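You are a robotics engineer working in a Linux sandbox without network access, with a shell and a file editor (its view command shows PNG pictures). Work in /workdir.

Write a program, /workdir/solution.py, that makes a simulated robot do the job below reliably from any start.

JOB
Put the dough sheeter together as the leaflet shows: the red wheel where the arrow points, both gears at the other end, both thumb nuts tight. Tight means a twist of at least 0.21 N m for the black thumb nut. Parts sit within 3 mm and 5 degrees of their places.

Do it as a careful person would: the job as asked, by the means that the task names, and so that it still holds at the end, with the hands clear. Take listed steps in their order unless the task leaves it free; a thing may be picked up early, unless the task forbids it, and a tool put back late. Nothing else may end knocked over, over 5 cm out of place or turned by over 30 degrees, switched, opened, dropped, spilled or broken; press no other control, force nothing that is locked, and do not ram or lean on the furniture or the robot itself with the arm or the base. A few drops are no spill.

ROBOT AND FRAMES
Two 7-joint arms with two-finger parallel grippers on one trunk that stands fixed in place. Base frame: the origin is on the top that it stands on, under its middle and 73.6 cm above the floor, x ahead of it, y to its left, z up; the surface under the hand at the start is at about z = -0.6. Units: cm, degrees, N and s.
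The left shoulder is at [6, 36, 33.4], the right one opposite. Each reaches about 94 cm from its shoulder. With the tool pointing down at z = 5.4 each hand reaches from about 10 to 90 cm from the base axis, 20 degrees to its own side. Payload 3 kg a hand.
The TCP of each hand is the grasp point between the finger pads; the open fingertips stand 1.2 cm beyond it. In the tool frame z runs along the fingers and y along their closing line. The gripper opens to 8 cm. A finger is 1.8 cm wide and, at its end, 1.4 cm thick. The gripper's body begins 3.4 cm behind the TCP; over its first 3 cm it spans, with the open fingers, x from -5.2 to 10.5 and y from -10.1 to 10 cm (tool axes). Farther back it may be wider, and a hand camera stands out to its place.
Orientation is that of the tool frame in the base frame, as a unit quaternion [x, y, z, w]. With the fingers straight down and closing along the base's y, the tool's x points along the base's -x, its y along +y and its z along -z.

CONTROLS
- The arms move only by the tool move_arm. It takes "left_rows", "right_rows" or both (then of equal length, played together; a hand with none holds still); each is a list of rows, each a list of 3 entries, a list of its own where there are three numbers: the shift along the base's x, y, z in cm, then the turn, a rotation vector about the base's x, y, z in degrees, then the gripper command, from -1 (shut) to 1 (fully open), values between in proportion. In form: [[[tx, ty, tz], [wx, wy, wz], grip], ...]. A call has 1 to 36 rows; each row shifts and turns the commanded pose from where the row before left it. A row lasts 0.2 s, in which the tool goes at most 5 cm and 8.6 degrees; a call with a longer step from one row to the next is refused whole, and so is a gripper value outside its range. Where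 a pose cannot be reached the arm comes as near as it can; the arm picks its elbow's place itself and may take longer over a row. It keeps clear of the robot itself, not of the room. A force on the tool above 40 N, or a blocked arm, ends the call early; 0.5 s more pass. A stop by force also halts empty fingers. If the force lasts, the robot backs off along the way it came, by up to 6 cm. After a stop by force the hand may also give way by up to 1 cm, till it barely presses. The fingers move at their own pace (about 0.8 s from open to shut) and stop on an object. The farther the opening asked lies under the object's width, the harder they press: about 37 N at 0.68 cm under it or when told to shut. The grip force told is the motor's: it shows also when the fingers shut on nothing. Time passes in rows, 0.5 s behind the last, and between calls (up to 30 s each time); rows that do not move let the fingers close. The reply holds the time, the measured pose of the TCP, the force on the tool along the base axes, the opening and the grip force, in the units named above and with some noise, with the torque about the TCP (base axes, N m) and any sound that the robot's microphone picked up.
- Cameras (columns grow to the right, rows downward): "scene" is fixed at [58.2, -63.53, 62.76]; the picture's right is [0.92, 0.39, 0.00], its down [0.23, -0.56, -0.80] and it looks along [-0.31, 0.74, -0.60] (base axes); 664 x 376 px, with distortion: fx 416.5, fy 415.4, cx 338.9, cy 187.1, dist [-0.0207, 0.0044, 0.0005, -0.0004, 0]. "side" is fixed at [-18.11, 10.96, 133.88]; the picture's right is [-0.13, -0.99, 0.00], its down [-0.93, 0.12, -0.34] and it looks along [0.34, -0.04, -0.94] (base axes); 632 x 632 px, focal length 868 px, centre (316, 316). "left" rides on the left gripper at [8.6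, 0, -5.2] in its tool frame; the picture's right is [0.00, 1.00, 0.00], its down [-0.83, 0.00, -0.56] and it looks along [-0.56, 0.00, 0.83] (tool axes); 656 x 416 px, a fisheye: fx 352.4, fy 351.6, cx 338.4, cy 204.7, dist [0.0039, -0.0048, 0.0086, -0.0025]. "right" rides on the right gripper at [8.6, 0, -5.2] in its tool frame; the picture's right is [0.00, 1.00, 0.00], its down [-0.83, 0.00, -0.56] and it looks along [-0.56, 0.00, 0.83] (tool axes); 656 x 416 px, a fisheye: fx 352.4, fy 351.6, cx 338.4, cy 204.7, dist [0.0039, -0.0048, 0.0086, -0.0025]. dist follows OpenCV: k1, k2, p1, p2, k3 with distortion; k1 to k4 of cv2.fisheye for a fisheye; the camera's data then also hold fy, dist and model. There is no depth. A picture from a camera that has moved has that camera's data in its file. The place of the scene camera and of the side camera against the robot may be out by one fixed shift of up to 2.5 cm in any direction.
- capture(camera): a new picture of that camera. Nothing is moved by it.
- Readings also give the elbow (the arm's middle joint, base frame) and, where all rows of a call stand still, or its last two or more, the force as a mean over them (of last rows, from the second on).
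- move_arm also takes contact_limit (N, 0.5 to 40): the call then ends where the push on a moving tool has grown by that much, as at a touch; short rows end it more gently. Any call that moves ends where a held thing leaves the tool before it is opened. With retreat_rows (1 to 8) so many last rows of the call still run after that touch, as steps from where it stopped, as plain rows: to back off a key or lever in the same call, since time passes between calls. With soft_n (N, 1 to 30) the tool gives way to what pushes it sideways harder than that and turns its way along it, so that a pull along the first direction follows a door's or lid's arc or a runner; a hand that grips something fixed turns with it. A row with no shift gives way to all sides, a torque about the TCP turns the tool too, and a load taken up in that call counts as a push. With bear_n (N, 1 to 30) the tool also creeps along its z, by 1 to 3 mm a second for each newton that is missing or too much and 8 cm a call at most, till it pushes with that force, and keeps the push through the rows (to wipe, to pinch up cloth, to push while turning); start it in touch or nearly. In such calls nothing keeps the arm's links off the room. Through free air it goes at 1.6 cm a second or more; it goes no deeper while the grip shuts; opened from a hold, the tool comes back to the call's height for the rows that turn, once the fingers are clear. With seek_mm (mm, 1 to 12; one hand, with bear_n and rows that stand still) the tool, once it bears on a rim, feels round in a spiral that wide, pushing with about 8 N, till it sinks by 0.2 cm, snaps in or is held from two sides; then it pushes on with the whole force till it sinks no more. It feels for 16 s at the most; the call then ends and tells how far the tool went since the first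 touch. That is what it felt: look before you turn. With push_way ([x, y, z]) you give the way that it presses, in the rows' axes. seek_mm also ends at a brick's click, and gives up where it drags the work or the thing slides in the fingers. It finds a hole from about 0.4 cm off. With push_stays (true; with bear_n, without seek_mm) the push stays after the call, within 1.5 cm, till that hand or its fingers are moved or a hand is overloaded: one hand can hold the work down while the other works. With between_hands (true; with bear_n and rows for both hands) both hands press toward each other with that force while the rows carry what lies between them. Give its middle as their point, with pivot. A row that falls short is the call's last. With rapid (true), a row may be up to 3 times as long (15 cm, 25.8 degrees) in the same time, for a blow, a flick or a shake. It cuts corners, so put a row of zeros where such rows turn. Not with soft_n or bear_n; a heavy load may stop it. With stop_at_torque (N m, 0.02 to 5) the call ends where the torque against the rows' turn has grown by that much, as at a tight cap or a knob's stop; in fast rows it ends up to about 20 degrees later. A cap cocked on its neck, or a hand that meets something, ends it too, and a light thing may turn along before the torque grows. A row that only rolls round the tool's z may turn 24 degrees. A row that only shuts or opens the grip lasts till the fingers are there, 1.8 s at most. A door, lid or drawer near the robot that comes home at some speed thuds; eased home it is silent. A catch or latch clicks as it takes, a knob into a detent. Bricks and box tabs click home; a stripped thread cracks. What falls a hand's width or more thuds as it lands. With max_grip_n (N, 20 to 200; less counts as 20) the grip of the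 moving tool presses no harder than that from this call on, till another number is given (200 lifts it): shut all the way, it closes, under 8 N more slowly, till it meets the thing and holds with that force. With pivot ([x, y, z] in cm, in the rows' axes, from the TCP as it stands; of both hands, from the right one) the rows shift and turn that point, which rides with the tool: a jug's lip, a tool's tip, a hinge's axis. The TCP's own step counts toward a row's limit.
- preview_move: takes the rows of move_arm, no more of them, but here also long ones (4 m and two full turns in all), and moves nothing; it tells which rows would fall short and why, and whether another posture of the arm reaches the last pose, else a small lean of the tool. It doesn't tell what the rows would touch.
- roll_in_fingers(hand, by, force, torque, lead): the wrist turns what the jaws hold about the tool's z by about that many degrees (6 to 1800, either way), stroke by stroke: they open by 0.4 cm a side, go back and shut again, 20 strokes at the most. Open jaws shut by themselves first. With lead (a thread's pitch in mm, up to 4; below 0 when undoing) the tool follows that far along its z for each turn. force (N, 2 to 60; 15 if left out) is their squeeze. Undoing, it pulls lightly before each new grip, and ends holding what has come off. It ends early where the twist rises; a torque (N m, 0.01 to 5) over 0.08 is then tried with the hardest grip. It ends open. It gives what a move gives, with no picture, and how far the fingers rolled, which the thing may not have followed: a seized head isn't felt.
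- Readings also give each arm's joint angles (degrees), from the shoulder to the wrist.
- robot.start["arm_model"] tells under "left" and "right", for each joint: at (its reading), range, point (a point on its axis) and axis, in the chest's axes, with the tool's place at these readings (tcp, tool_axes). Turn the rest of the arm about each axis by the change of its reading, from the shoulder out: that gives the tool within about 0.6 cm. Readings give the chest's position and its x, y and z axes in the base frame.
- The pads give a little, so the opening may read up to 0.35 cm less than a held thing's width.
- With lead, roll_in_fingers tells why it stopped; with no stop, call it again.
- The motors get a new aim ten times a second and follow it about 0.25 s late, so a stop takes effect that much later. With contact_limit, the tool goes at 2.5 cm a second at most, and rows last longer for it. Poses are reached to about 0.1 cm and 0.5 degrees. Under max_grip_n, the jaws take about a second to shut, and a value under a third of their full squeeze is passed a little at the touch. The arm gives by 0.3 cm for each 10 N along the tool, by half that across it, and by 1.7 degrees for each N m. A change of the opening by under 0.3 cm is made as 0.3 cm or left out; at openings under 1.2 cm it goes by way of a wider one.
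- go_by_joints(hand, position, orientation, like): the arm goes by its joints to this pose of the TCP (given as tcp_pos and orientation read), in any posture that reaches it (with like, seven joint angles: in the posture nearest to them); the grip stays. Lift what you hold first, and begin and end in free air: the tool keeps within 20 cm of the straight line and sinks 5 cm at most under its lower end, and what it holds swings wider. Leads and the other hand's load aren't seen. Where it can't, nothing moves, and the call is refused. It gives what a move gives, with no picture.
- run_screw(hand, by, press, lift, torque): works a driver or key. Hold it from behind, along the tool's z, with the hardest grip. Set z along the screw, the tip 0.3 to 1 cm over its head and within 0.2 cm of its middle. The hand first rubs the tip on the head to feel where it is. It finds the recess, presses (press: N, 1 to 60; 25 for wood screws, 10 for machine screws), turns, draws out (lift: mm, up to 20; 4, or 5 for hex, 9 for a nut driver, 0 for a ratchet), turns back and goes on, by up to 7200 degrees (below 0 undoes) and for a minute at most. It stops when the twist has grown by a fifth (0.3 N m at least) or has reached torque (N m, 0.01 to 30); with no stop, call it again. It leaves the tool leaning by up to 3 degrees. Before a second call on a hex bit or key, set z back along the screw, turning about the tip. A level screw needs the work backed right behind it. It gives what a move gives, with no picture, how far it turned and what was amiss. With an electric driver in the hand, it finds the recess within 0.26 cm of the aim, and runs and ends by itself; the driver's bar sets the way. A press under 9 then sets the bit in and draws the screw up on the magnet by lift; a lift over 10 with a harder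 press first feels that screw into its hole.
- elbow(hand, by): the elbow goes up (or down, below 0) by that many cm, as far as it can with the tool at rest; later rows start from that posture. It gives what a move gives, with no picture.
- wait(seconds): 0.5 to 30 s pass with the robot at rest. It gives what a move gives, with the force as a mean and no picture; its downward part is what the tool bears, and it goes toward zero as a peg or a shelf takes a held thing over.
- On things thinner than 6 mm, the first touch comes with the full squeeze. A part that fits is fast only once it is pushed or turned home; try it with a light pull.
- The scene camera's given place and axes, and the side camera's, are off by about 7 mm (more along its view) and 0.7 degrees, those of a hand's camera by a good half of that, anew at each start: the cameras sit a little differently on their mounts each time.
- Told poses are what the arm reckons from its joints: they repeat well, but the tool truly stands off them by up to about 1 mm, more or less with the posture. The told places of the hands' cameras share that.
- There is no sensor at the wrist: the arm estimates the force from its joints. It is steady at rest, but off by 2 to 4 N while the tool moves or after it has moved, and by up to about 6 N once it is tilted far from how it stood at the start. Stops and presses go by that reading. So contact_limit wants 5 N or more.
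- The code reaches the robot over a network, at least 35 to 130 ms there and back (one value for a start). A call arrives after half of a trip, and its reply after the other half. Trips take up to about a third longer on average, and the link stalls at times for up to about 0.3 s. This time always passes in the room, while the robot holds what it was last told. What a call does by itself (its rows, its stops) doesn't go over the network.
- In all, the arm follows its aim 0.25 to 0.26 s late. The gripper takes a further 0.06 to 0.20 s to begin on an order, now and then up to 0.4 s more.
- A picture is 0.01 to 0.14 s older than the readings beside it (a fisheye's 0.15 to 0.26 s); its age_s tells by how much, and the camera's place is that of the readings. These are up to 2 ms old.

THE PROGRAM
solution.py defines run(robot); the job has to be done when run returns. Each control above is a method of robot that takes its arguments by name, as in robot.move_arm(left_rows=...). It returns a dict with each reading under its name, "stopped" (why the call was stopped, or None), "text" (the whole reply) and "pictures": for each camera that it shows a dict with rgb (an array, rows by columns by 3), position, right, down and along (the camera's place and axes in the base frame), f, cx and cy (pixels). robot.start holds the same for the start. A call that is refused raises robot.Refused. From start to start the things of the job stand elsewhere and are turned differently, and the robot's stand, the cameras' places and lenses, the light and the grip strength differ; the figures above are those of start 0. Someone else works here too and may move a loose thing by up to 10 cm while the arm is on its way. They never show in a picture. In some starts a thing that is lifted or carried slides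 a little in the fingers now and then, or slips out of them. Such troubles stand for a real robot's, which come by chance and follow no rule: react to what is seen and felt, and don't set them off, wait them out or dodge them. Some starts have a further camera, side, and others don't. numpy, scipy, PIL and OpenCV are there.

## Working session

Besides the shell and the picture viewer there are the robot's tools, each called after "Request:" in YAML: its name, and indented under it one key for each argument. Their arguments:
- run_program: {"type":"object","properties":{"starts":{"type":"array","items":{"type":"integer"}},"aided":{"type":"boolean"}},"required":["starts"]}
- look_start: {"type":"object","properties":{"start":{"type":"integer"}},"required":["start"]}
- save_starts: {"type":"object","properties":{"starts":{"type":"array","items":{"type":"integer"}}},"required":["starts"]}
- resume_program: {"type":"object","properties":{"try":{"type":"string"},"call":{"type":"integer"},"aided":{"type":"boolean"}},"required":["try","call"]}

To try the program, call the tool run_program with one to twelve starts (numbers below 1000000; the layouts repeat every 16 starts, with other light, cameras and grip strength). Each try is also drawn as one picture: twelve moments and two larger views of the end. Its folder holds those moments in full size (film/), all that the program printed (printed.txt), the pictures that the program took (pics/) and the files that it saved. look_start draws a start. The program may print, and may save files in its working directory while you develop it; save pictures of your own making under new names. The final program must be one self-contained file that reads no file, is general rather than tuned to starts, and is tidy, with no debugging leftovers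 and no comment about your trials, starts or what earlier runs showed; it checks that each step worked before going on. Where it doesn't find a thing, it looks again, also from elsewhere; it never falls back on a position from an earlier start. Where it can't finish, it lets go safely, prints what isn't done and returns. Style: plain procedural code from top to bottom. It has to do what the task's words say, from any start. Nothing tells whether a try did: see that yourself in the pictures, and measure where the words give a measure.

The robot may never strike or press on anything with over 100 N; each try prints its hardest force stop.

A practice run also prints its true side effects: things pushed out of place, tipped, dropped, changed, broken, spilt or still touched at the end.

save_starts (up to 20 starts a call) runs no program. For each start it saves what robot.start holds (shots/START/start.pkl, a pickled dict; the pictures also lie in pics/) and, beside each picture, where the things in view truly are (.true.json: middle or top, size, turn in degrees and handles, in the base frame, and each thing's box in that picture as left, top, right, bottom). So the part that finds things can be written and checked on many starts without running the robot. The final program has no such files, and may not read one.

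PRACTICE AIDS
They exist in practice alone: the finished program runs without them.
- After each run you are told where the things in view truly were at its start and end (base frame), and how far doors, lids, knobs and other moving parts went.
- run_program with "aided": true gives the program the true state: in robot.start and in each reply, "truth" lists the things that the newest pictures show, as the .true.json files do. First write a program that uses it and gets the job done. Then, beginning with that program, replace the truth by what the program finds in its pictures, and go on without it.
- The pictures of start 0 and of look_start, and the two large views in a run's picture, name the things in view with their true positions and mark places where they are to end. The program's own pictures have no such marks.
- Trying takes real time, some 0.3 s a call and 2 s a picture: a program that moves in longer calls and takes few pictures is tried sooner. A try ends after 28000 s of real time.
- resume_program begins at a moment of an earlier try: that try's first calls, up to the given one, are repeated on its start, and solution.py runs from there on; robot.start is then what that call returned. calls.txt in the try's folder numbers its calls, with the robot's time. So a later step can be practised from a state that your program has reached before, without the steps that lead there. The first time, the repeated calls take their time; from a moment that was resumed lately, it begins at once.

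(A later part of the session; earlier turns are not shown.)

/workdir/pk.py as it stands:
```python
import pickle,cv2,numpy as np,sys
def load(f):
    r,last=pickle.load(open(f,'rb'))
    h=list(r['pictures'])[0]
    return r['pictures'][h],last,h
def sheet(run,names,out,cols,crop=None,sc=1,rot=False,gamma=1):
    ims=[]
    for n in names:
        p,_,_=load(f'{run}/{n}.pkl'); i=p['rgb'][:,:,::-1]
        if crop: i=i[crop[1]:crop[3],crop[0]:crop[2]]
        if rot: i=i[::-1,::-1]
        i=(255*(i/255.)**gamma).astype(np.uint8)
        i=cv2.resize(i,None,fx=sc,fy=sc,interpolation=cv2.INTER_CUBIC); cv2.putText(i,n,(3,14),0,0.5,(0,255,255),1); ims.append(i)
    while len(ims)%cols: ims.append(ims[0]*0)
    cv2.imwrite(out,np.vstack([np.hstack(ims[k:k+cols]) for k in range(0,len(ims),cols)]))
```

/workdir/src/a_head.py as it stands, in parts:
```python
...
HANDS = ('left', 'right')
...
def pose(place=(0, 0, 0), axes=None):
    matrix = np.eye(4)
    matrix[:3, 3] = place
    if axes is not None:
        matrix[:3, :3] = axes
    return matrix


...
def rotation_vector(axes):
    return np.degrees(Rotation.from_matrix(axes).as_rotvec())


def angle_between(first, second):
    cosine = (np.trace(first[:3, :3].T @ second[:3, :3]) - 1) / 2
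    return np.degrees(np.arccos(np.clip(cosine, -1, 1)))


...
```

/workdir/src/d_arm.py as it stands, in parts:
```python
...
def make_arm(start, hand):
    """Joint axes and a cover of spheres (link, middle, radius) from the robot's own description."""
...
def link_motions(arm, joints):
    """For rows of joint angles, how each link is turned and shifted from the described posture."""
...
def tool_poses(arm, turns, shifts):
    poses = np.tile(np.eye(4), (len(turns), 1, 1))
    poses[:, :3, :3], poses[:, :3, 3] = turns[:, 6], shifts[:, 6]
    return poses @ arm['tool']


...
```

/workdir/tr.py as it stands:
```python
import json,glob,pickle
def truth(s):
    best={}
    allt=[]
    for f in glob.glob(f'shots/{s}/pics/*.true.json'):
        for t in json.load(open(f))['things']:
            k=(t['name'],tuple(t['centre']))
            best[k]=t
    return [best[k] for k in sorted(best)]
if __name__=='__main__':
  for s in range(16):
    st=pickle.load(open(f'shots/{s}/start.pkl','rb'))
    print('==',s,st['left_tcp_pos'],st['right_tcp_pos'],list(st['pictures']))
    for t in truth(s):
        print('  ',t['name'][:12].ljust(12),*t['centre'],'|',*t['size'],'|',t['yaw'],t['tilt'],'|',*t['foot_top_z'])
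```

View /workdir/start0/pics/000_scene.png

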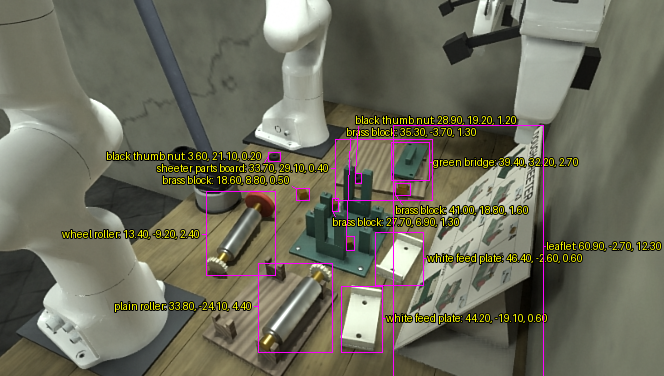

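```bash
cd /workdir && python3 tr.py; cat shots/0/pics/000_side.true.json | head -60; ls runs/003_start0 v
```

```text
== 0 [51.6, 37.07, 33.38] [61.27, -12.52, 40.59] ['scene', 'right', 'left', 'side']
   black thumb  3.6 21.1 0.2 | 3.0 3.0 1.5 | 140.0 0 | -0.6 0.9
   black thumb  28.9 19.2 1.2 | 3.0 3.0 1.5 | -11.0 0 | 0.5 2.0
   brass block  18.6 8.8 0.5 | 2.3 2.8 2.2 | 43.0 0 | -0.6 1.6
   brass block  27.7 6.9 1.3 | 2.3 2.8 2.2 | -144.0 0 | 0.2 2.4
   brass block  35.3 -3.7 1.3 | 2.3 2.8 2.2 | 33.0 0 | 0.2 2.4
   brass block  41.0 18.8 1.6 | 2.3 2.8 2.2 | 91.0 0 | 0.5 2.7
   green bridge 39.4 32.2 2.7 | 17.0 5.9 2.8 | 90.0 0 | 1.3 4.2
   leaflet      60.9 -2.7 12.3 | 40.9 18.8 25.9 | -91.0 0 | -0.6 25.3
   plain roller 33.8 -24.1 4.4 | 17.6 4.1 4.1 | -96.0 4 | 2.2 6.5
   sheeter part 33.7 29.1 0.4 | 23.0 22.7 1.9 | -82.0 0 | -0.6 1.3
   wheel roller 13.4 -9.2 2.4 | 21.8 7.3 7.3 | 93.0 5 | -2.2 7.0
   white feed p 44.2 -19.1 0.6 | 11.3 5.7 2.4 | -78.0 0 | -0.6 1.8
   white feed p 46.4 -2.6 0.6 | 11.3 5.7 2.4 | 83.0 0 | -0.6 1.8
== 1 [48.48, 17.84, 36.96] [54.7, -33.71, 35.54] ['scene', 'right', 'left', 'side']
   black thumb  28.6 26.3 1.6 | 2.9 2.9 1.4 | 77.0 0 | 0.9 2.4
   black thumb  49.4 -0.1 0.7 | 2.9 2.9 1.4 | 170.0 0 | 0.0 1.4
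   brass block  14.2 3.9 1.0 | 2.2 2.7 2.1 | -116.0 0 | 0.0 2.1
   brass block  17.1 -5.7 1.0 | 2.2 2.7 2.1 | 6.0 0 | 0.0 2.1
   brass block  24.7 19.0 2.0 | 2.2 2.7 2.1 | -36.0 0 | 0.9 3.0
   brass block  38.8 31.6 2.0 | 2.2 2.7 2.1 | -149.0 0 | 0.9 3.0
   green bridge 35.4 19.0 3.0 | 16.0 5.5 2.7 | 62.0 0 | 1.7 4.3
   leaflet      62.7 -11.5 13.4 | 42.4 19.5 26.8 | -92.0 0 | 0.0 26.8
   plain roller 29.5 -40.4 4.7 | 16.6 3.9 3.9 | -120.0 4 | 2.6 6.7
   sheeter part 29.1 21.9 0.8 | 23.8 20.2 1.7 | -103.0 0 | 0.0 1.7
   wheel roller 27.0 -20.5 2.8 | 20.6 6.9 6.9 | 173.0 5 | -1.5 7.1
   white feed p 43.2 -36.3 1.1 | 10.7 5.3 2.3 | -124.0 0 | 0.0 2.3
   white feed p 58.3 20.7 1.1 | 10.7 5.3 2.3 | 78.0 0 | 0.0 2.3
== 2 [59.39, 14.93, 40.4] [48.32, -35.86, 30.5] ['scene', 'right', 'left', 'side']
   black thumb  46.7 20.5 0.4 | 3.0 3.0 1.5 | 154.0 0 | -0.4 1.1
   black thumb  46.8 7.6 0.4 | 3.0 3.0 1.5 | -91.0 0 | -0.4 1.1
   brass block  22.5 4.6 0.7 | 2.3 2.8 2.2 | 124.0 0 | -0.4 1.8
   brass block  22.8 -0.2 0.7 | 2.3 2.8 2.2 | 0.0 0 | -0.4 1.8
   brass block  36.7 6.8 0.7 | 2.3 2.8 2.2 | -147.0 0 | -0.4 1.8
   brass block  37.6 -2.3 1.5 | 2.3 2.8 2.2 | -106.0 0 | 0.4 2.6
   green bridge 15.0 7.6 1.0 | 16.7 5.8 2.8 | 88.0 0 | -0.4 2.4
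   leaflet      63.1 -6.5 13.0 | 42.5 19.5 26.8 | -90.0 0 | -0.4 26.4
   plain roller 30.1 -32.9 4.5 | 17.3 4.0 4.0 | -68.0 4 | 2.4 6.6
   roller rest  26.1 -35.2 2.1 | 18.9 15.9 5.1 | -68.0 0 | -0.4 4.7
   wheel roller 22.1 -14.5 3.0 | 21.5 7.2 7.2 | -13.0 19 | -2.8 8.8
   white feed p 53.9 -38.7 0.8 | 11.1 5.6 2.4 | 17.0 0 | -0.4 2.0
   white feed p 56.3 20.8 0.8 | 11.1 5.6 2.4 | 134.0 0 | -0.4 2.0
== 3 [44.74, 33.66, 32.25] [48.26, -5.24, 37.96] ['scene', 'right', 'left', 'side']
   black thumb  29.9 30.4 1.4 | 3.1 3.1 1.5 | -41.0 0 | 0.6 2.2
   black thumb  35.9 38.2 1.4 | 3.1 3.1 1.5 | 156.0 0 | 0.6 2.2
   brass block  6.8 15.2 0.8 | 2.3 2.8 2.2 | 108.0 0 | -0.3 1.9
   brass block  16.0 26.2 0.8 | 2.3 2.8 2.2 | -115.0 0 | -0.3 1.9
   brass block  28.8 48.0 0.8 | 2.3 2.8 2.2 | 49.0 0 | -0.3 1.9
   brass block  39.9 28.2 1.7 | 2.3 2.8 2.2 | 139.0 0 | 0.6 2.9
   green bridge 40.6 16.5 2.0 | 17.1 5.9 2.8 | -180.0 0 | 0.6 3.5
   leaflet      62.6 1.2 12.4 | 40.4 18.5 25.5 | -90.0 0 | -0.3 25.2
   plain roller 33.5 -28.6 4.6 | 17.7 4.1 4.1 | -106.0 4 | 2.5 6.8
   sheeter part 32.3 27.9 0.5 | 22.7 19.6 1.8 | -92.0 0 | -0.3 1.4
   wheel roller 17.8 -2.8 2.7 | 22.0 7.3 7.3 | 122.0 32 | -3.3 8.6
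   white feed p 47.8 -27.5 0.9 | 11.4 5.7 2.4 | -37.0 0 | -0.3 2.1
   white feed p 54.1 29.1 0.9 | 11.4 5.7 2.4 | 108.0 0 | -0.3 2.1
== 4 [63.64, 15.24, 30.04] [57.58, -27.53, 32.66] ['scene', 'right', 'left', 'side']
   black thumb  12.3 24.7 0.1 | 3.0 3.0 1.5 | 15.0 0 | -0.7 0.8
   black thumb  19.2 -8.8 0.1 | 3.0 3.0 1.5 | -115.0 0 | -0.7 0.8
   brass block  15.1 3.0 0.4 | 2.3 2.8 2.2 | 5.0 0 | -0.7 1.5
   brass block  29.1 6.5 1.2 | 2.3 2.8 2.2 | 15.0 0 | 0.1 2.3
   brass block  35.6 -0.7 1.2 | 2.3 2.8 2.2 | 168.0 0 | 0.1 2.3
   brass block  45.8 12.1 0.4 | 2.3 2.8 2.2 | -26.0 0 | -0.7 1.5
   green bridge 37.6 25.2 2.4 | 16.6 5.7 2.8 | -85.0 0 | 1.0 3.8
   leaflet      63.0 0.7 12.2 | 40.9 18.8 25.8 | -84.0 0 | -0.7 25.1
   plain roller 36.7 -24.9 4.2 | 17.2 4.0 4.0 | -58.0 4 | 2.0 6.3
   roller rest  33.2 -27.9 1.8 | 18.8 15.8 5.0 | -58.0 0 | -0.7 4.4
   wheel roller 32.7 -41.1 2.2 | 21.4 7.1 7.1 | 149.0 6 | -2.5 6.9
   white feed p 47.6 27.6 0.5 | 11.1 5.5 2.4 | 98.0 0 | -0.7 1.7
   white feed p 59.4 -29.9 0.5 | 11.1 5.5 2.4 | -42.0 0 | -0.7 1.7
== 5 [60.29, 32.59, 39.76] [54.33, -17.6, 39.71] ['scene', 'right', 'left', 'side']
   black thumb  20.3 36.3 1.6 | 2.8 2.8 1.4 | 118.0 0 | 0.9 2.3
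   black thumb  26.0 18.8 0.6 | 2.8 2.8 1.4 | 152.0 0 | -0.1 1.3
   brass block  19.1 3.6 1.0 | 2.2 2.7 2.1 | 46.0 0 | -0.1 2.0
   brass block  19.2 10.0 1.0 | 2.2 2.7 2.1 | -1.0 0 | -0.1 2.0
   brass block  19.4 30.7 1.9 | 2.2 2.7 2.1 | 114.0 0 | 0.9 3.0
   brass block  32.7 22.2 1.4 | 2.2 2.7 2.1 | -34.0 27 | -0.3 3.1
   green bridge 35.1 35.6 3.0 | 16.0 5.5 2.7 | -85.0 0 | 1.7 4.3
   leaflet      61.0 7.9 12.8 | 40.7 18.6 25.7 | -84.0 0 | -0.1 25.6
   plain roller 35.1 -23.0 4.6 | 16.5 3.8 3.8 | -103.0 4 | 2.5 6.6
   wheel roller 19.2 -17.0 2.7 | 20.5 6.8 6.8 | 71.0 12 | -2.2 7.6
   white feed p 50.2 -22.7 1.1 | 10.6 5.3 2.3 | 36.0 0 | -0.1 2.2
   white feed p 55.5 35.3 1.1 | 10.6 5.3 2.3 | -148.0 0 | -0.1 2.2
== 6 [47.09, 49.59, 40.7] [57.37, -0.38, 36.51] ['scene', 'right', 'left', 'side']
   black thumb  33.9 31.9 0.9 | 3.2 3.2 1.6 | -179.0 0 | 0.1 1.7
   black thumb  36.4 43.3 0.9 | 3.2 3.2 1.6 | -114.0 0 | 0.1 1.7
   brass block  17.3 9.5 0.3 | 2.4 3.0 2.3 | 107.0 0 | -0.9 1.5
   brass block  23.5 38.8 0.3 | 2.4 3.0 2.3 | -156.0 0 | -0.9 1.5
   brass block  26.1 50.3 0.3 | 2.4 3.0 2.3 | 43.0 0 | -0.9 1.5
   brass block  33.6 50.5 0.3 | 2.4 3.0 2.3 | 88.0 0 | -0.9 1.5
   green bridge 46.4 24.4 2.1 | 17.7 6.1 3.0 | 65.0 13 | 0.0 4.2
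   leaflet      64.0 6.3 11.7 | 39.8 18.2 25.1 | -96.0 0 | -0.9 24.3
   plain roller 34.5 -17.2 4.3 | 18.3 4.3 4.3 | -96.0 4 | 2.0 6.6
   wheel roller 11.9 -12.0 2.3 | 22.8 7.6 7.6 | 85.0 6 | -2.8 7.3
   white feed p 44.5 -5.7 0.4 | 11.8 5.9 2.5 | 33.0 0 | -0.9 1.7
   white feed p 67.1 35.2 0.4 | 11.8 5.9 2.5 | 77.0 0 | -0.9 1.7
== 7 [45.11, 50.95, 40.79] [48.32, 4.15, 36.49] ['scene', 'right', 'left', 'side']
   black thumb  28.5 27.4 1.6 | 2.9 2.9 1.5 | 121.0 0 | 0.8 2.3
   black thumb  28.5 40.8 1.6 | 2.9 2.9 1.5 | -23.0 0 | 0.8 2.3
   brass block  6.6 19.9 0.8 | 2.2 2.7 2.1 | -138.0 0 | -0.2 1.9
   brass block  21.9 33.3 1.9 | 2.2 2.7 2.1 | 53.0 0 | 0.8 3.0
   brass block  36.3 33.7 1.9 | 2.2 2.7 2.1 | 145.0 0 | 0.8 3.0
   brass block  43.3 9.1 0.8 | 2.2 2.7 2.1 | -110.0 0 | -0.2 1.9
   green bridge 48.1 39.5 1.1 | 16.3 5.6 2.7 | 174.0 0 | -0.2 2.5
   leaflet      58.2 14.6 13.1 | 42.2 19.3 26.7 | -85.0 0 | -0.2 26.4
   plain roller 38.7 -17.3 4.5 | 16.9 3.9 3.9 | -63.0 4 | 2.4 6.6
   wheel roller 18.1 -8.5 2.6 | 21.0 7.0 7.0 | 177.0 12 | -2.4 7.6
   white feed p 13.8 8.3 0.9 | 10.9 5.4 2.3 | -104.0 0 | -0.2 2.1
   white feed p 44.7 0.1 0.9 | 10.9 5.4 2.3 | -77.0 0 | -0.2 2.1
== 8 [43.18, 51.43, 37.11] [48.51, 1.27, 31.38] ['scene', 'right', 'left', 'side']
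   black thumb  17.2 29.9 0.0 | 3.1 3.1 1.5 | -146.0 0 | -0.8 0.8
   black thumb  31.5 21.5 0.6 | 3.1 3.1 1.5 | 79.0 48 | -1.2 2.3
   brass block  11.6 19.2 0.4 | 2.3 2.9 2.3 | 72.0 0 | -0.8 1.5
   brass block  20.6 -1.1 0.4 | 2.3 2.9 2.3 | 62.0 0 | -0.8 1.5
   brass block  26.3 -10.6 0.4 | 2.3 2.9 2.3 | 74.0 0 | -0.8 1.5
   brass block  47.1 40.7 0.7 | 2.3 2.9 2.3 | 73.0 34 | -1.1 2.4
   green bridge 39.0 26.6 2.4 | 17.3 6.0 2.9 | 79.0 7 | -0.2 4.9
   leaflet      60.1 1.2 11.8 | 39.6 18.2 25.0 | -96.0 0 | -0.8 24.3
   plain roller 31.2 -25.8 4.3 | 17.9 4.2 4.2 | -101.0 4 | 2.1 6.5
   sheeter part 34.2 34.1 0.2 | 24.3 21.5 1.9 | -95.0 0 | -0.8 1.1
   wheel roller 10.2 -12.3 2.3 | 22.2 7.4 7.4 | 77.0 8 | -2.8 7.3
   white feed p 43.2 -14.4 0.5 | 11.5 5.8 2.5 | 94.0 0 | -0.8 1.7
   white feed p 54.7 30.6 0.5 | 11.5 5.8 2.5 | -156.0 0 | -0.8 1.7
== 9 [50.7, 40.04, 36.44] [61.23, -6.51, 31.27] ['scene', 'right', 'left', 'side']
   black thumb  22.5 28.1 1.4 | 3.0 3.0 1.5 | 88.0 0 | 0.7 2.2
   black thumb  41.2 26.0 0.4 | 3.0 3.0 1.5 | -7.0 0 | -0.4 1.1
   brass block  15.6 16.8 0.7 | 2.3 2.8 2.2 | 34.0 0 | -0.4 1.8
   brass block  19.3 35.2 1.8 | 2.3 2.8 2.2 | -77.0 0 | 0.7 2.9
   brass block  24.1 22.8 0.7 | 2.3 2.8 2.2 | 57.0 0 | -0.4 1.8
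   brass block  56.4 40.4 0.7 | 2.3 2.8 2.2 | 180.0 0 | -0.4 1.8
   green bridge 31.8 43.6 2.9 | 16.9 5.8 2.8 | 115.0 0 | 1.5 4.3
   leaflet      59.1 12.1 12.6 | 41.3 18.9 26.1 | -84.0 0 | -0.4 25.7
   plain roller 36.8 -14.7 4.5 | 17.5 4.1 4.1 | -87.0 4 | 2.4 6.7
   roller rest  32.2 -15.6 2.2 | 19.2 16.1 5.1 | -87.0 0 | -0.4 4.8
   sheeter part 25.4 38.9 0.6 | 23.0 21.1 1.9 | -84.0 0 | -0.4 1.5
   wheel roller 21.8 -17.9 3.0 | 21.8 7.3 7.3 | 177.0 2 | -1.0 7.0
   white feed p 43.0 38.6 0.8 | 11.3 5.6 2.4 | -89.0 0 | -0.4 2.0
   white feed p 54.8 -20.6 0.8 | 11.3 5.6 2.4 | 149.0 0 | -0.4 2.0
== 10 [43.71, 50.98, 37.31] [48.32, 4.31, 40.54] ['scene', 'right', 'left', 'side']
   black thumb  36.1 41.7 1.0 | 3.2 3.2 1.6 | -118.0 0 | 0.2 1.8
   black thumb  36.2 55.4 0.4 | 3.2 3.2 1.6 | 143.0 36 | -1.5 2.3
   brass block  15.5 21.5 0.3 | 2.4 3.0 2.3 | 153.0 0 | -0.8 1.5
   brass block  32.3 60.8 0.3 | 2.4 3.0 2.3 | -3.0 0 | -0.8 1.5
   brass block  34.4 5.0 1.2 | 2.4 3.0 2.3 | -58.0 0 | 0.0 2.4
   brass block  46.4 50.7 0.4 | 2.4 3.0 2.3 | -150.0 90 | -0.8 1.6
   green bridge 44.5 22.3 1.4 | 17.9 6.2 3.0 | 122.0 5 | -0.8 3.7
   leaflet      61.5 13.7 11.9 | 40.2 18.5 25.4 | -94.0 0 | -0.8 24.6
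   plain roller 41.1 -17.2 4.4 | 18.6 4.3 4.3 | -110.0 4 | 2.1 6.7
   sheeter part 33.1 42.3 0.1 | 24.3 21.3 1.8 | -94.0 0 | -0.8 1.0
   wheel roller 14.2 -16.8 2.3 | 23.1 7.7 7.7 | -176.0 8 | -2.9 7.5
   white feed p 14.0 8.0 0.4 | 12.0 6.0 2.6 | 31.0 0 | -0.8 1.7
   white feed p 51.8 42.2 0.4 | 12.0 6.0 2.6 | -95.0 0 | -0.8 1.7
== 11 [49.89, 42.26, 34.04] [57.83, -3.2, 38.61] ['scene', 'right', 'left', 'side']
   black thumb  27.4 21.9 1.6 | 2.9 2.9 1.5 | 164.0 0 | 0.9 2.3
   black thumb  42.4 33.2 1.7 | 2.9 2.9 1.5 | -18.0 10 | 0.7 2.8
   brass block  14.6 14.0 1.0 | 2.2 2.7 2.2 | 16.0 0 | -0.1 2.1
   brass block  19.8 9.3 1.0 | 2.2 2.7 2.2 | -23.0 0 | -0.1 2.1
   brass block  20.7 29.8 1.0 | 2.2 2.7 2.2 | -11.0 0 | -0.1 2.1
   brass block  20.9 41.0 1.0 | 2.2 2.7 2.2 | 61.0 0 | -0.1 2.1
   green bridge 44.8 12.4 2.1 | 16.5 5.7 2.7 | -62.0 7 | -0.1 4.3
   leaflet      63.4 0.1 13.2 | 42.1 19.3 26.6 | -93.0 0 | -0.1 26.5
   plain roller 22.2 -16.6 4.7 | 17.0 4.0 4.0 | -74.0 4 | 2.6 6.8
   sheeter part 35.9 30.2 0.8 | 22.6 21.2 1.7 | -94.0 0 | -0.1 1.6
   wheel roller 5.1 -17.8 3.2 | 21.2 7.1 7.1 | 153.0 2 | -0.7 7.1
   white feed p 48.9 -4.5 1.1 | 11.0 5.5 2.4 | 84.0 0 | -0.1 2.3
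   white feed p 55.6 27.9 1.1 | 11.0 5.5 2.4 | 11.0 0 | -0.1 2.3
== 12 [51.03, 33.32, 36.98] [63.98, -23.12, 39.09] ['scene', 'right', 'left', 'side']
   black thumb  27.0 19.0 1.2 | 2.9 2.9 1.4 | 156.0 0 | 0.5 1.9
   black thumb  36.8 8.6 0.3 | 2.9 2.9 1.4 | -105.0 0 | -0.5 1.0
   brass block  11.0 22.3 0.6 | 2.2 2.7 2.1 | 26.0 0 | -0.5 1.7
   brass block  16.3 1.1 0.6 | 2.2 2.7 2.1 | 162.0 0 | -0.5 1.7
   brass block  22.3 29.3 1.5 | 2.2 2.7 2.1 | 154.0 0 | 0.5 2.6
   brass block  28.2 41.4 0.6 | 2.2 2.7 2.1 | -113.0 0 | -0.5 1.7
   green bridge 38.8 20.7 2.6 | 16.2 5.6 2.7 | -92.0 0 | 1.2 4.0
   leaflet      57.8 -2.0 12.1 | 39.9 18.3 25.2 | -82.0 0 | -0.5 24.7
   plain roller 36.7 -27.3 4.3 | 16.8 3.9 3.9 | -79.0 4 | 2.2 6.3
   sheeter part 30.8 23.3 0.4 | 22.7 21.7 1.7 | -85.0 0 | -0.5 1.3
   wheel roller 17.0 -19.7 2.8 | 20.8 6.9 6.9 | 141.0 2 | -1.0 6.6
   white feed p 50.4 26.0 0.7 | 10.8 5.4 2.3 | -34.0 0 | -0.5 1.8
   white feed p 54.8 -38.1 0.7 | 10.8 5.4 2.3 | 159.0 0 | -0.5 1.8
== 13 [50.95, 43.72, 29.96] [48.51, -1.88, 31.87] ['scene', 'right', 'left', 'side']
   black thumb  27.1 31.3 1.3 | 2.8 2.8 1.4 | 32.0 0 | 0.6 2.0
   black thumb  45.2 42.8 0.2 | 2.8 2.8 1.4 | -151.0 0 | -0.5 0.9
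   brass block  19.6 2.0 0.6 | 2.1 2.6 2.0 | 69.0 0 | -0.5 1.6
   brass block  31.0 24.4 1.6 | 2.1 2.6 2.0 | -167.0 0 | 0.6 2.6
   brass block  48.3 4.8 0.6 | 2.1 2.6 2.0 | -80.0 0 | -0.5 1.6
   brass block  57.3 29.8 0.6 | 2.1 2.6 2.0 | -121.0 0 | -0.5 1.6
   green bridge 42.5 24.4 2.7 | 15.6 5.4 2.6 | -75.0 0 | 1.4 4.0
   leaflet      62.5 0.1 13.0 | 42.5 19.5 26.8 | -92.0 0 | -0.5 26.4
   plain roller 36.7 -25.4 4.1 | 16.2 3.8 3.8 | -103.0 4 | 2.1 6.1
   roller rest  32.5 -25.1 1.9 | 17.7 14.9 4.7 | -103.0 0 | -0.5 4.3
   sheeter part 34.5 27.1 0.5 | 22.0 20.0 1.9 | -90.0 0 | -0.5 1.4
   wheel roller 47.7 -8.5 2.3 | 20.1 6.7 6.7 | 86.0 17 | -2.7 7.3
   white feed p 17.0 45.0 0.7 | 10.4 5.2 2.2 | -50.0 0 | -0.5 1.8
   white feed p 20.6 -7.1 0.7 | 10.4 5.2 2.2 | 127.0 0 | -0.5 1.8
== 14 [36.8, 48.09, 31.2] [60.15, 5.25, 32.38] ['scene', 'right', 'left', 'side']
   black thumb  33.0 56.7 0.4 | 2.9 2.9 1.5 | 79.0 36 | -1.3 2.2
   black thumb  35.5 35.9 1.0 | 2.9 2.9 1.5 | -81.0 0 | 0.3 1.7
   brass block  10.7 21.2 0.4 | 2.2 2.7 2.2 | 18.0 0 | -0.7 1.5
   brass block  19.3 19.7 0.4 | 2.2 2.7 2.2 | -30.0 0 | -0.7 1.5
   brass block  21.8 25.9 0.4 | 2.2 2.7 2.2 | -87.0 0 | -0.7 1.5
   brass block  46.4 17.7 0.4 | 2.2 2.7 2.2 | 110.0 0 | -0.7 1.5
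   green bridge 39.8 45.6 2.4 | 16.4 5.7 2.7 | -65.0 0 | 1.0 3.8
   leaflet      61.2 15.1 12.0 | 40.2 18.4 25.4 | -87.0 0 | -0.7 24.7
   plain roller 29.7 -15.8 4.1 | 17.0 4.0 4.0 | -110.0 4 | 2.0 6.2
   sheeter part 31.6 42.9 0.2 | 22.6 22.3 1.7 | -69.0 0 | -0.7 1.1
   wheel roller 16.9 -5.9 2.1 | 21.1 7.0 7.0 | -120.0 12 | -2.9 7.2
   white feed p 41.7 -15.2 0.5 | 11.0 5.5 2.3 | -90.0 0 | -0.7 1.7
   white feed p 54.3 46.0 0.5 | 11.0 5.5 2.3 | -18.0 0 | -0.7 1.7
== 15 [43.64, 44.57, 40.82] [58.93, 0.06, 39.1] ['scene', 'right', 'left', 'side']
   black thumb  26.7 32.5 1.1 | 3.1 3.1 1.6 | 77.0 0 | 0.4 1.9
   black thumb  37.7 43.1 1.1 | 3.1 3.1 1.6 | 52.0 0 | 0.4 1.9
   brass block  19.7 15.8 0.6 | 2.4 2.9 2.3 | -153.0 0 | -0.6 1.7
   brass block  29.6 49.9 0.8 | 2.4 2.9 2.3 | -13.0 15 | -0.7 2.3
   brass block  35.0 2.1 1.4 | 2.4 2.9 2.3 | -25.0 0 | 0.3 2.6
   brass block  46.6 5.2 0.6 | 2.4 2.9 2.3 | 75.0 0 | -0.6 1.7
   green bridge 32.7 27.3 2.3 | 17.5 6.0 2.9 | -107.0 7 | -0.2 4.8
   leaflet      60.7 6.6 12.2 | 40.5 18.5 25.6 | -88.0 0 | -0.6 25.0
   plain roller 42.7 -22.6 4.5 | 18.1 4.2 4.2 | -65.0 4 | 2.3 6.8
   sheeter part 29.1 36.3 0.3 | 24.3 20.8 1.7 | -103.0 0 | -0.6 1.1
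   wheel roller 35.1 -28.5 4.5 | 22.5 7.5 7.5 | -65.0 4 | 0.5 8.5
   white feed p 13.2 -12.3 0.7 | 11.7 5.8 2.5 | 77.0 0 | -0.6 1.9
   white feed p 52.4 38.9 0.7 | 11.7 5.8 2.5 | 160.0 0 | -0.6 1.9
{"time_s": 0.0, "things": [{"name": "wheel roller", "centre": [13.4, -9.2, 2.4], "size": [21.8, 7.3, 7.3], "yaw": 93.0, "tilt": 5, "foot_top_z": [-2.2, 7.0], "box": [343, 373, 484, 430]}, {"name": "plain roller", "centre": [33.8, -24.1, 4.4], "size": [17.6, 4.1, 4.1], "yaw": -96.0, "tilt": 4, "foot_top_z": [2.2, 6.5], "box": [428, 250, 539, 277]}, {"name": "brass block", "centre": [41.0, 18.8, 1.6], "size": [2.3, 2.8, 2.2], "yaw": 91.0, "tilt": 0, "foot_top_z": [0.5, 2.7], "box": [212, 251, 228, 271]}, {"name": "brass block", "centre": [27.7, 6.9, 1.3], "size": [2.3, 2.8, 2.2], "yaw": -144.0, "tilt": 0, "foot_top_z": [0.2, 2.4], "box": [289, 316, 311, 339]}, {"name": "brass block", "centre": [18.6, 8.8, 0.5], "size": [2.3, 2.8, 2.2], "yaw": 43.0, "tilt": 0, "foot_top_z": [-0.6, 1.6], "box": [284, 372, 307, 396]}, {"name": "brass block", "centre": [35.3, -3.7, 1.3], "size": [2.3, 2.8, 2.2], "yaw": 33.0, "tilt": 0, "foot_top_z": [0.2, 2.4], "box": [347, 266, 369, 288]}, {"name": "green bridge", "centre": [39.4, 32.2, 2.7], "size": [17.0, 5.9, 2.8], "yaw": 90.0, "tilt": 0, "foot_top_z": [1.3, 4.2], "box": [88, 255, 193, 302]}, {"name": "white feed plate", "centre": [46.4, -2.6, 0.6], "size": [11.3, 5.7, 2.4], "yaw": 83.0, "tilt": 0, "foot_top_z": [-0.6, 1.8], "box": [309, 202, 376, 237]}, {"name": "white feed plate", "centre": [44.2, -19.1, 0.6], "size": [11.3, 5.7, 2.4], "yaw": -78.0, "tilt": 0, "foot_top_z": [-0.6, 1.8], "box": [402, 194, 477, 246]}, {"name": "black thumb nut", "centre": [3.6, 21.1, 0.2], "size": [3.0, 3.0, 1.5], "yaw": 140.0, "tilt": 0, "foot_top_z": [-0.6, 0.9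], "box": [218, 476, 238, 497]}, {"name": "black thumb nut", "centre": [28.9, 19.2, 1.2], "size": [3.0, 3.0, 1.5], "yaw": -11.0, "tilt": 0, "foot_top_z": [0.5, 2.0], "box": [215, 320, 234, 339]}, {"name": "leaflet", "centre": [60.9, -2.7, 12.3], "size": [40.9, 18.8, 25.9], "yaw": -91.0, "tilt": 0, "foot_top_z": [-0.6, 25.3], "box": [196, 19, 463, 206]}, {"name": "sheeter parts board", "centre": [33.7, 29.1, 0.4], "size": [23.0, 22.7, 1.9], "yaw": -82.0, "tilt": 0, "foot_top_z": [-0.6, 1.3], "box": [82, 235, 246, 387]}]}runs/003_start0:
block0.pkl
block1.pkl
block2.pkl
block3.pkl
block4.pkl
bridge0.pkl
bridge1.pkl
bridge2.pkl
bridge3.pkl
bridge4.pkl
calls.txt
film
film.png
fr0.pkl
fr1.pkl
fr2.pkl
fr3.pkl
fr4.pkl
fr5.pkl
fr6.pkl
leaf0.pkl
leaf1.pkl
leaf2.pkl
leaf3.pkl
leaf4.pkl
leaf5.pkl
leaf6.pkl
leaf7.pkl
nut0.pkl
nut1.pkl
nut2.pkl
pics
plain0.pkl
plain1.pkl
plain2.pkl
plain3.pkl
plain4.pkl
plate0.pkl
plate1.pkl
plate2.pkl
plate3.pkl
plate4.pkl
printed.txt
scene.pkl
side.pkl
solution.py
wheel0.pkl
wheel1.pkl
wheel2.pkl
wheel3.pkl
wheel4.pkl

v:
a.png
b.png
c.png
d.png
```

```bash
cd /workdir && python3 -c "
from pk import *
sheet('runs/003_start0',['leaf1','leaf4','fr0','fr3','nut0','nut1'],'v/a.png',3)
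sheet('runs/003_start0',['wheel0','wheel2','plain0','plate0','bridge0','block0'],'v/b.png',3)
sheet('runs/004_start0',['hand0','hand3','hand6','hand7','hand8','hand10'],'v/c.png',3)
"
```

```text
(no output)
```

View /workdir/v/a.png

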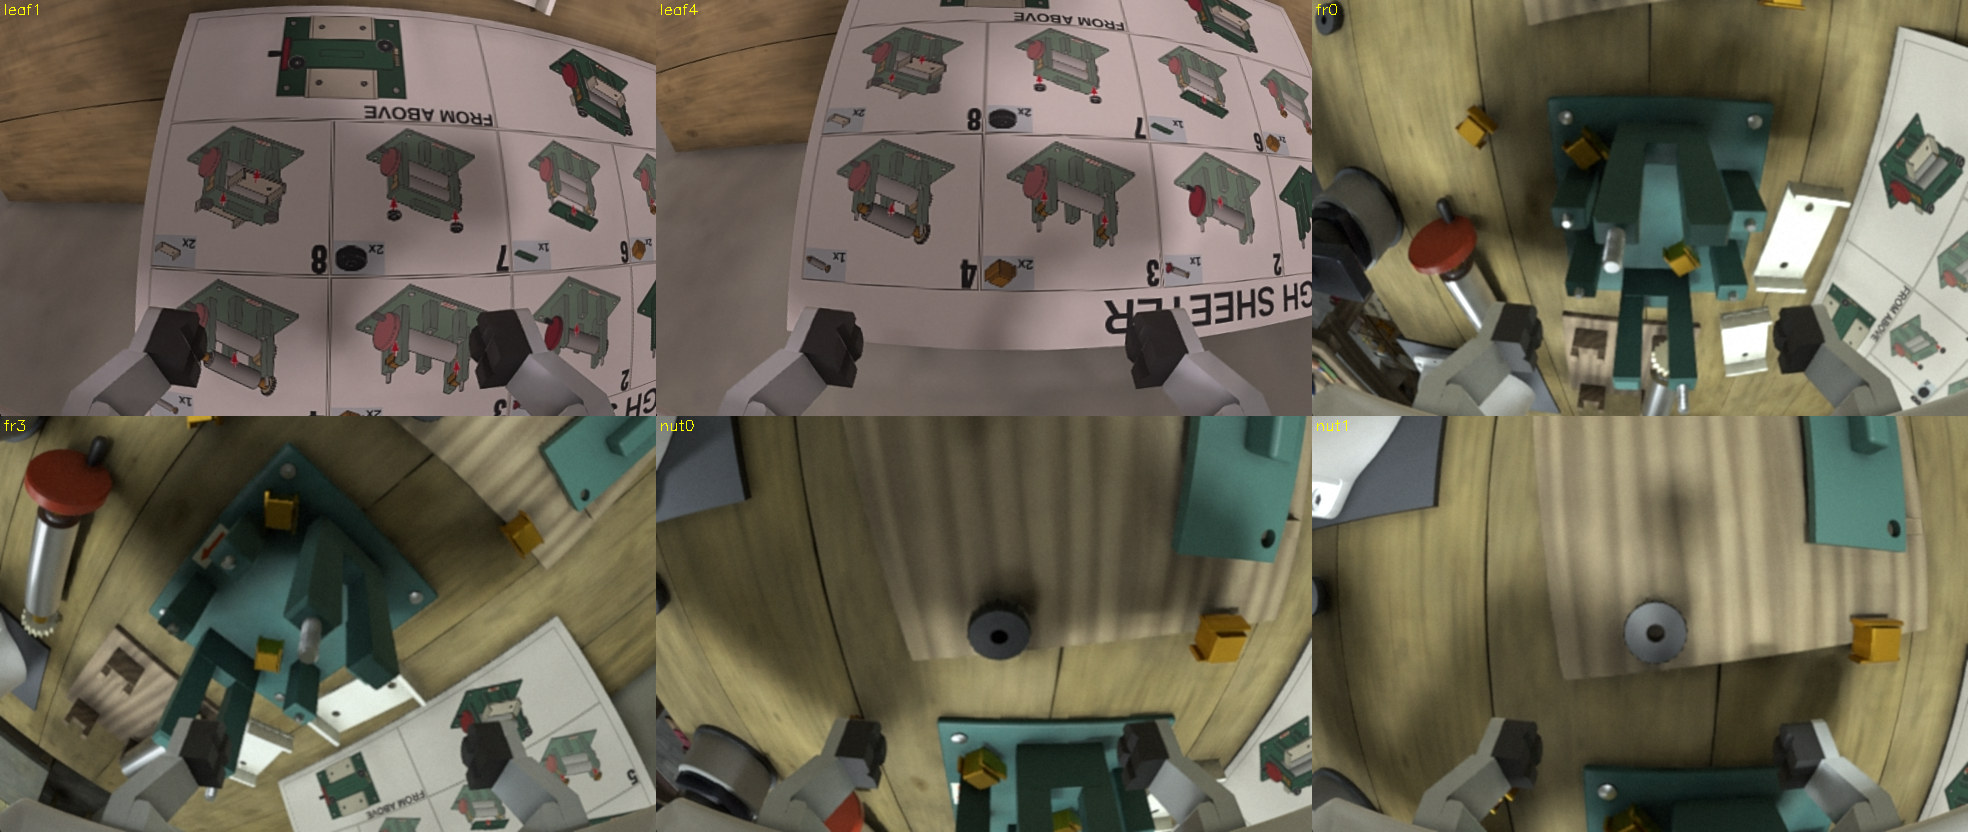

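View /workdir/v/b.png

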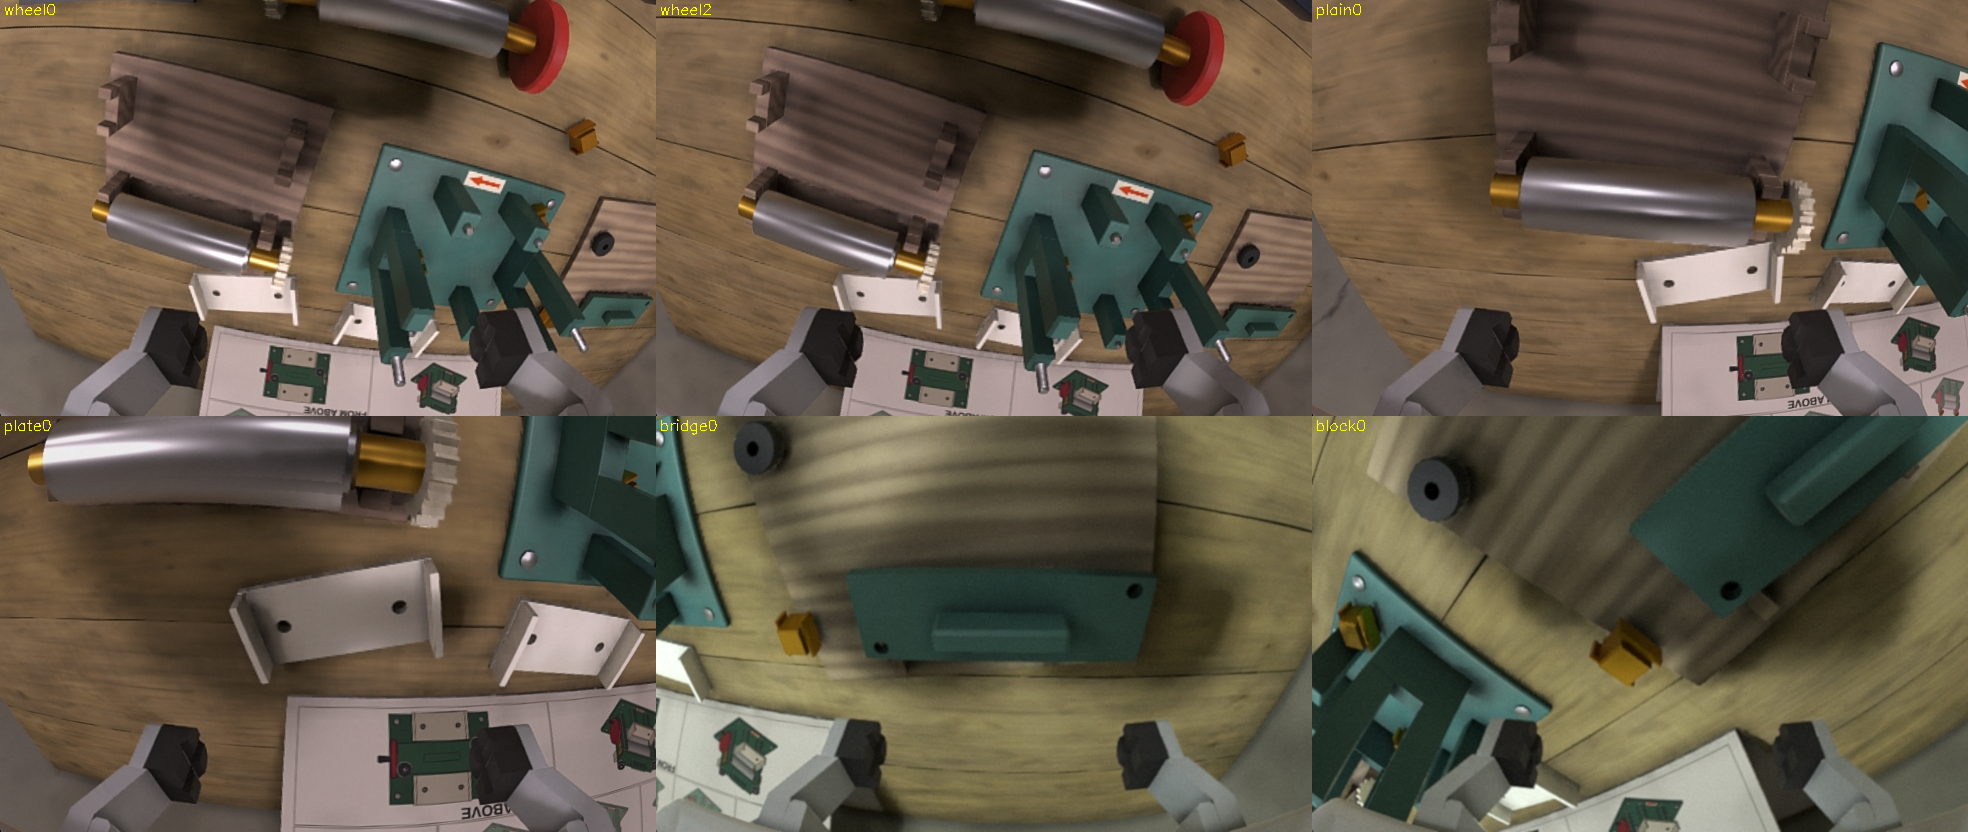

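View /workdir/v/c.png

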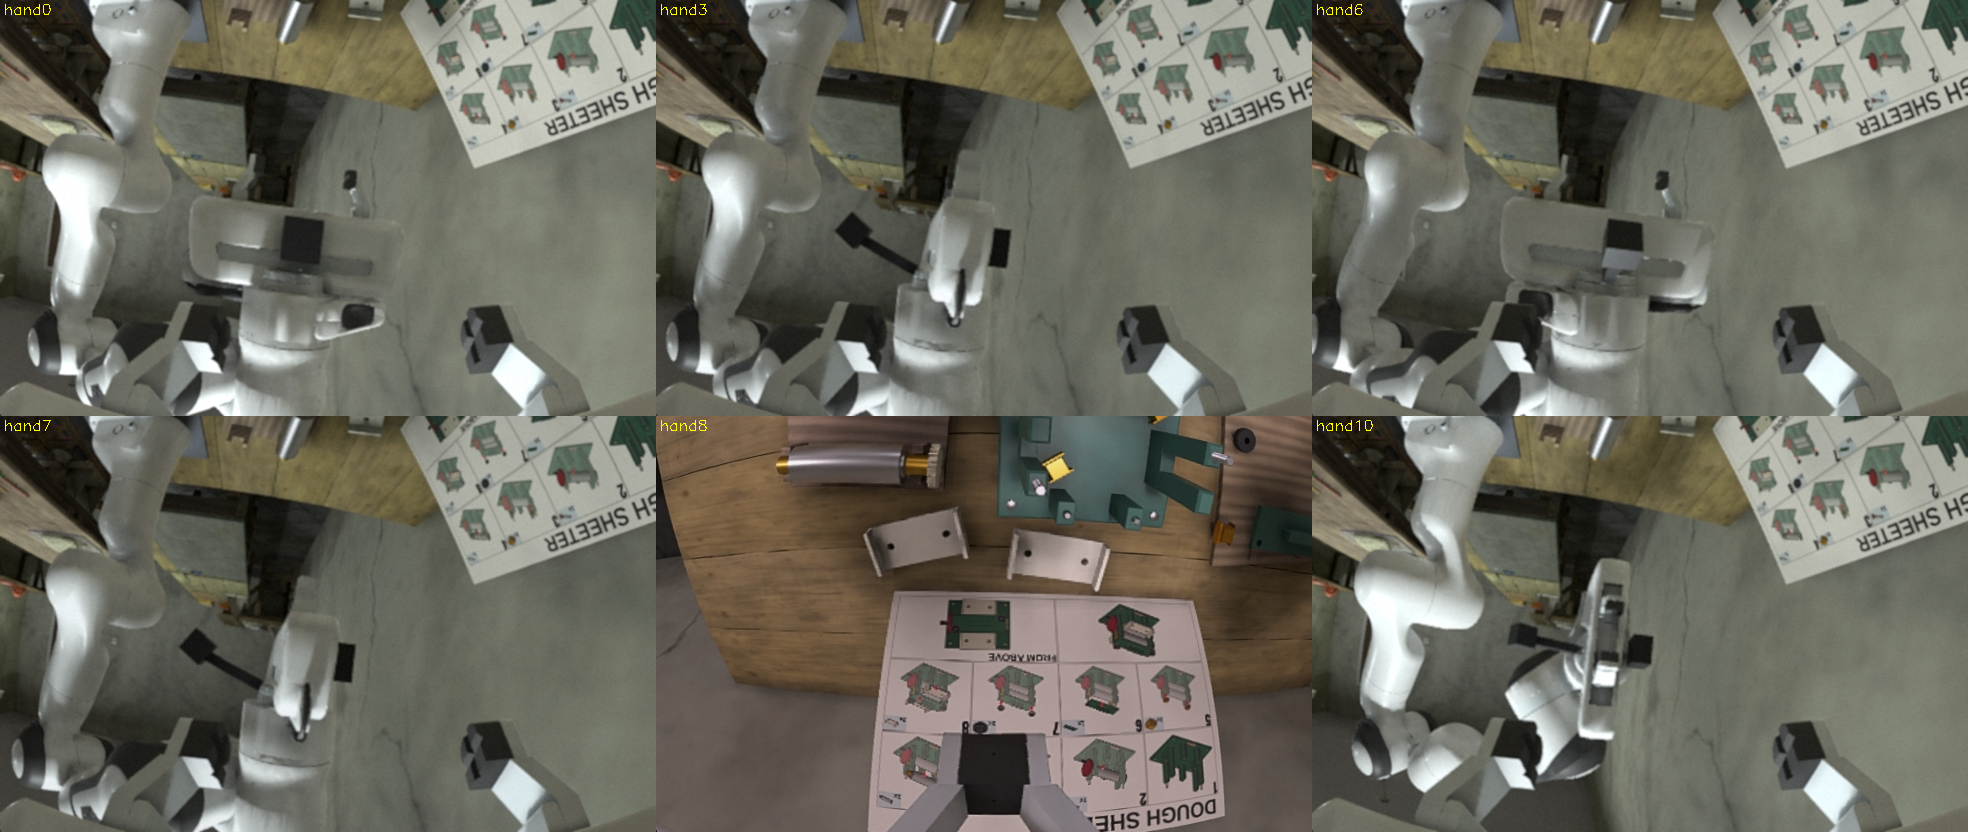

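```bash
cd /workdir && cat > test_go.py <<'EOF'
import time
np.set_printoptions(precision=3,suppress=True,linewidth=170)
def run(robot):
    arms={h:make_arm(robot.start,h) for h in HANDS}
    print(arms['left']['range'].T, arms['right']['range'].T)
    last=robot.start
    def tp(r,h): return pose(r[h+'_tcp_pos'],Rotation.from_quat(r[h+'_orientation']).as_matrix())
    def fk(h,q): return tool_poses(arms[h],*link_motions(arms[h],np.array([q],float)))[0]
    def go(h,q):
        T=fk(h,q); t=time.time()
        try: r=robot.go_by_joints(hand=h,position=T[:3,3].tolist(),orientation=Rotation.from_matrix(T[:3,:3]).as_quat().tolist(),like=list(map(float,q)))
        except robot.Refused as e:
            print('refused',np.array(q),T[:3,3],e); return None
        print('go',np.array(q),'->',np.array(r[h+'_joint angles'])-q,'err',tp(r,h)[:3,3]-T[:3,3],round(angle_between(T,tp(r,h)),2),'clock',r['clock'],'real',round(time.time()-t,2),T[:3,3],r['stopped'])
        return r
    r=go('left',[0,-25,0,110,0,80,0]); print(r['text'])
    go('right',[0,-25,0,110,0,80,0])
    h='right'
    for q in [[30,-10,0,125,0,50,30],[60,-10,-30,125,0,50,30],[0,-15,40,125,0,50,-60],[30,-10,0,125,30,70,100],[30,-10,0,125,-30,30,-180],[40,0,0,125,0,55,0]]:
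        r=go(h,q) or r
    def mv(rows,**k):
        r=robot.move_arm(**{h+'_rows':rows},**k); T=tp(r,h)
        print('mv',len(rows),rows[0],T[:3,3],rotation_vector(T[:3,:3]@np.diag([-1,1,-1.])),r['clock'],r[h+'_wrist_force'],r[h+'_orientation']); return r
    z=[[0,0,0],[0,0,0],1]
    mv([z]); mv([z]); mv([z]*5)
    mv([[[0,0,-2],[0,0,0],1]]*3); mv([z]); mv([z]*5)
    mv([[[0.05,0,0],[0,0,0],1]]); mv([[[0.05,0,0],[0,0,0],1]]); mv([[[0.05,0,0],[0,0,0],1]]);mv([[[-0.05,0,0],[0,0,0],1]]); mv([[[-0.05,0,0],[0,0,0],1]])
    mv([[[0,0.1,0],[0,0,0],1]]); mv([[[0,-0.1,0],[0,0,0],1]])
    mv([[[0,0,0],[0,0,0.3],1]]); mv([[[0,0,0],[0,0,0.3],1]]); mv([[[0,0,0],[0,0,-0.3],1]]); mv([[[0,0,0],[0,0,-0.3],1]])
    mv([[[0,0,0],[0.3,0,0],1]]); mv([[[0,0,0],[0.3,0,0],1]]); mv([[[0,0,0],[-0.3,0,0],1]]); mv([[[0,0,0],[-0.3,0,0],1]])
    mv([[[0,0,0],[0,0,8],1]]*3); mv([z]);mv([z]*5); mv([[[0,0,0],[0,0,-8],1]]*3+[z]*3); mv([z])
    r=mv([[[0,0,-0.4],[0,0,0],1]]*10,contact_limit=5); print(r['text'])
    r=robot.wait(seconds=1); print(r['text'])
EOF
cat src/a_head.py src/b_models.py src/c_edges.py src/d_arm.py test_go.py > solution.py
```

```text
(no output)
```

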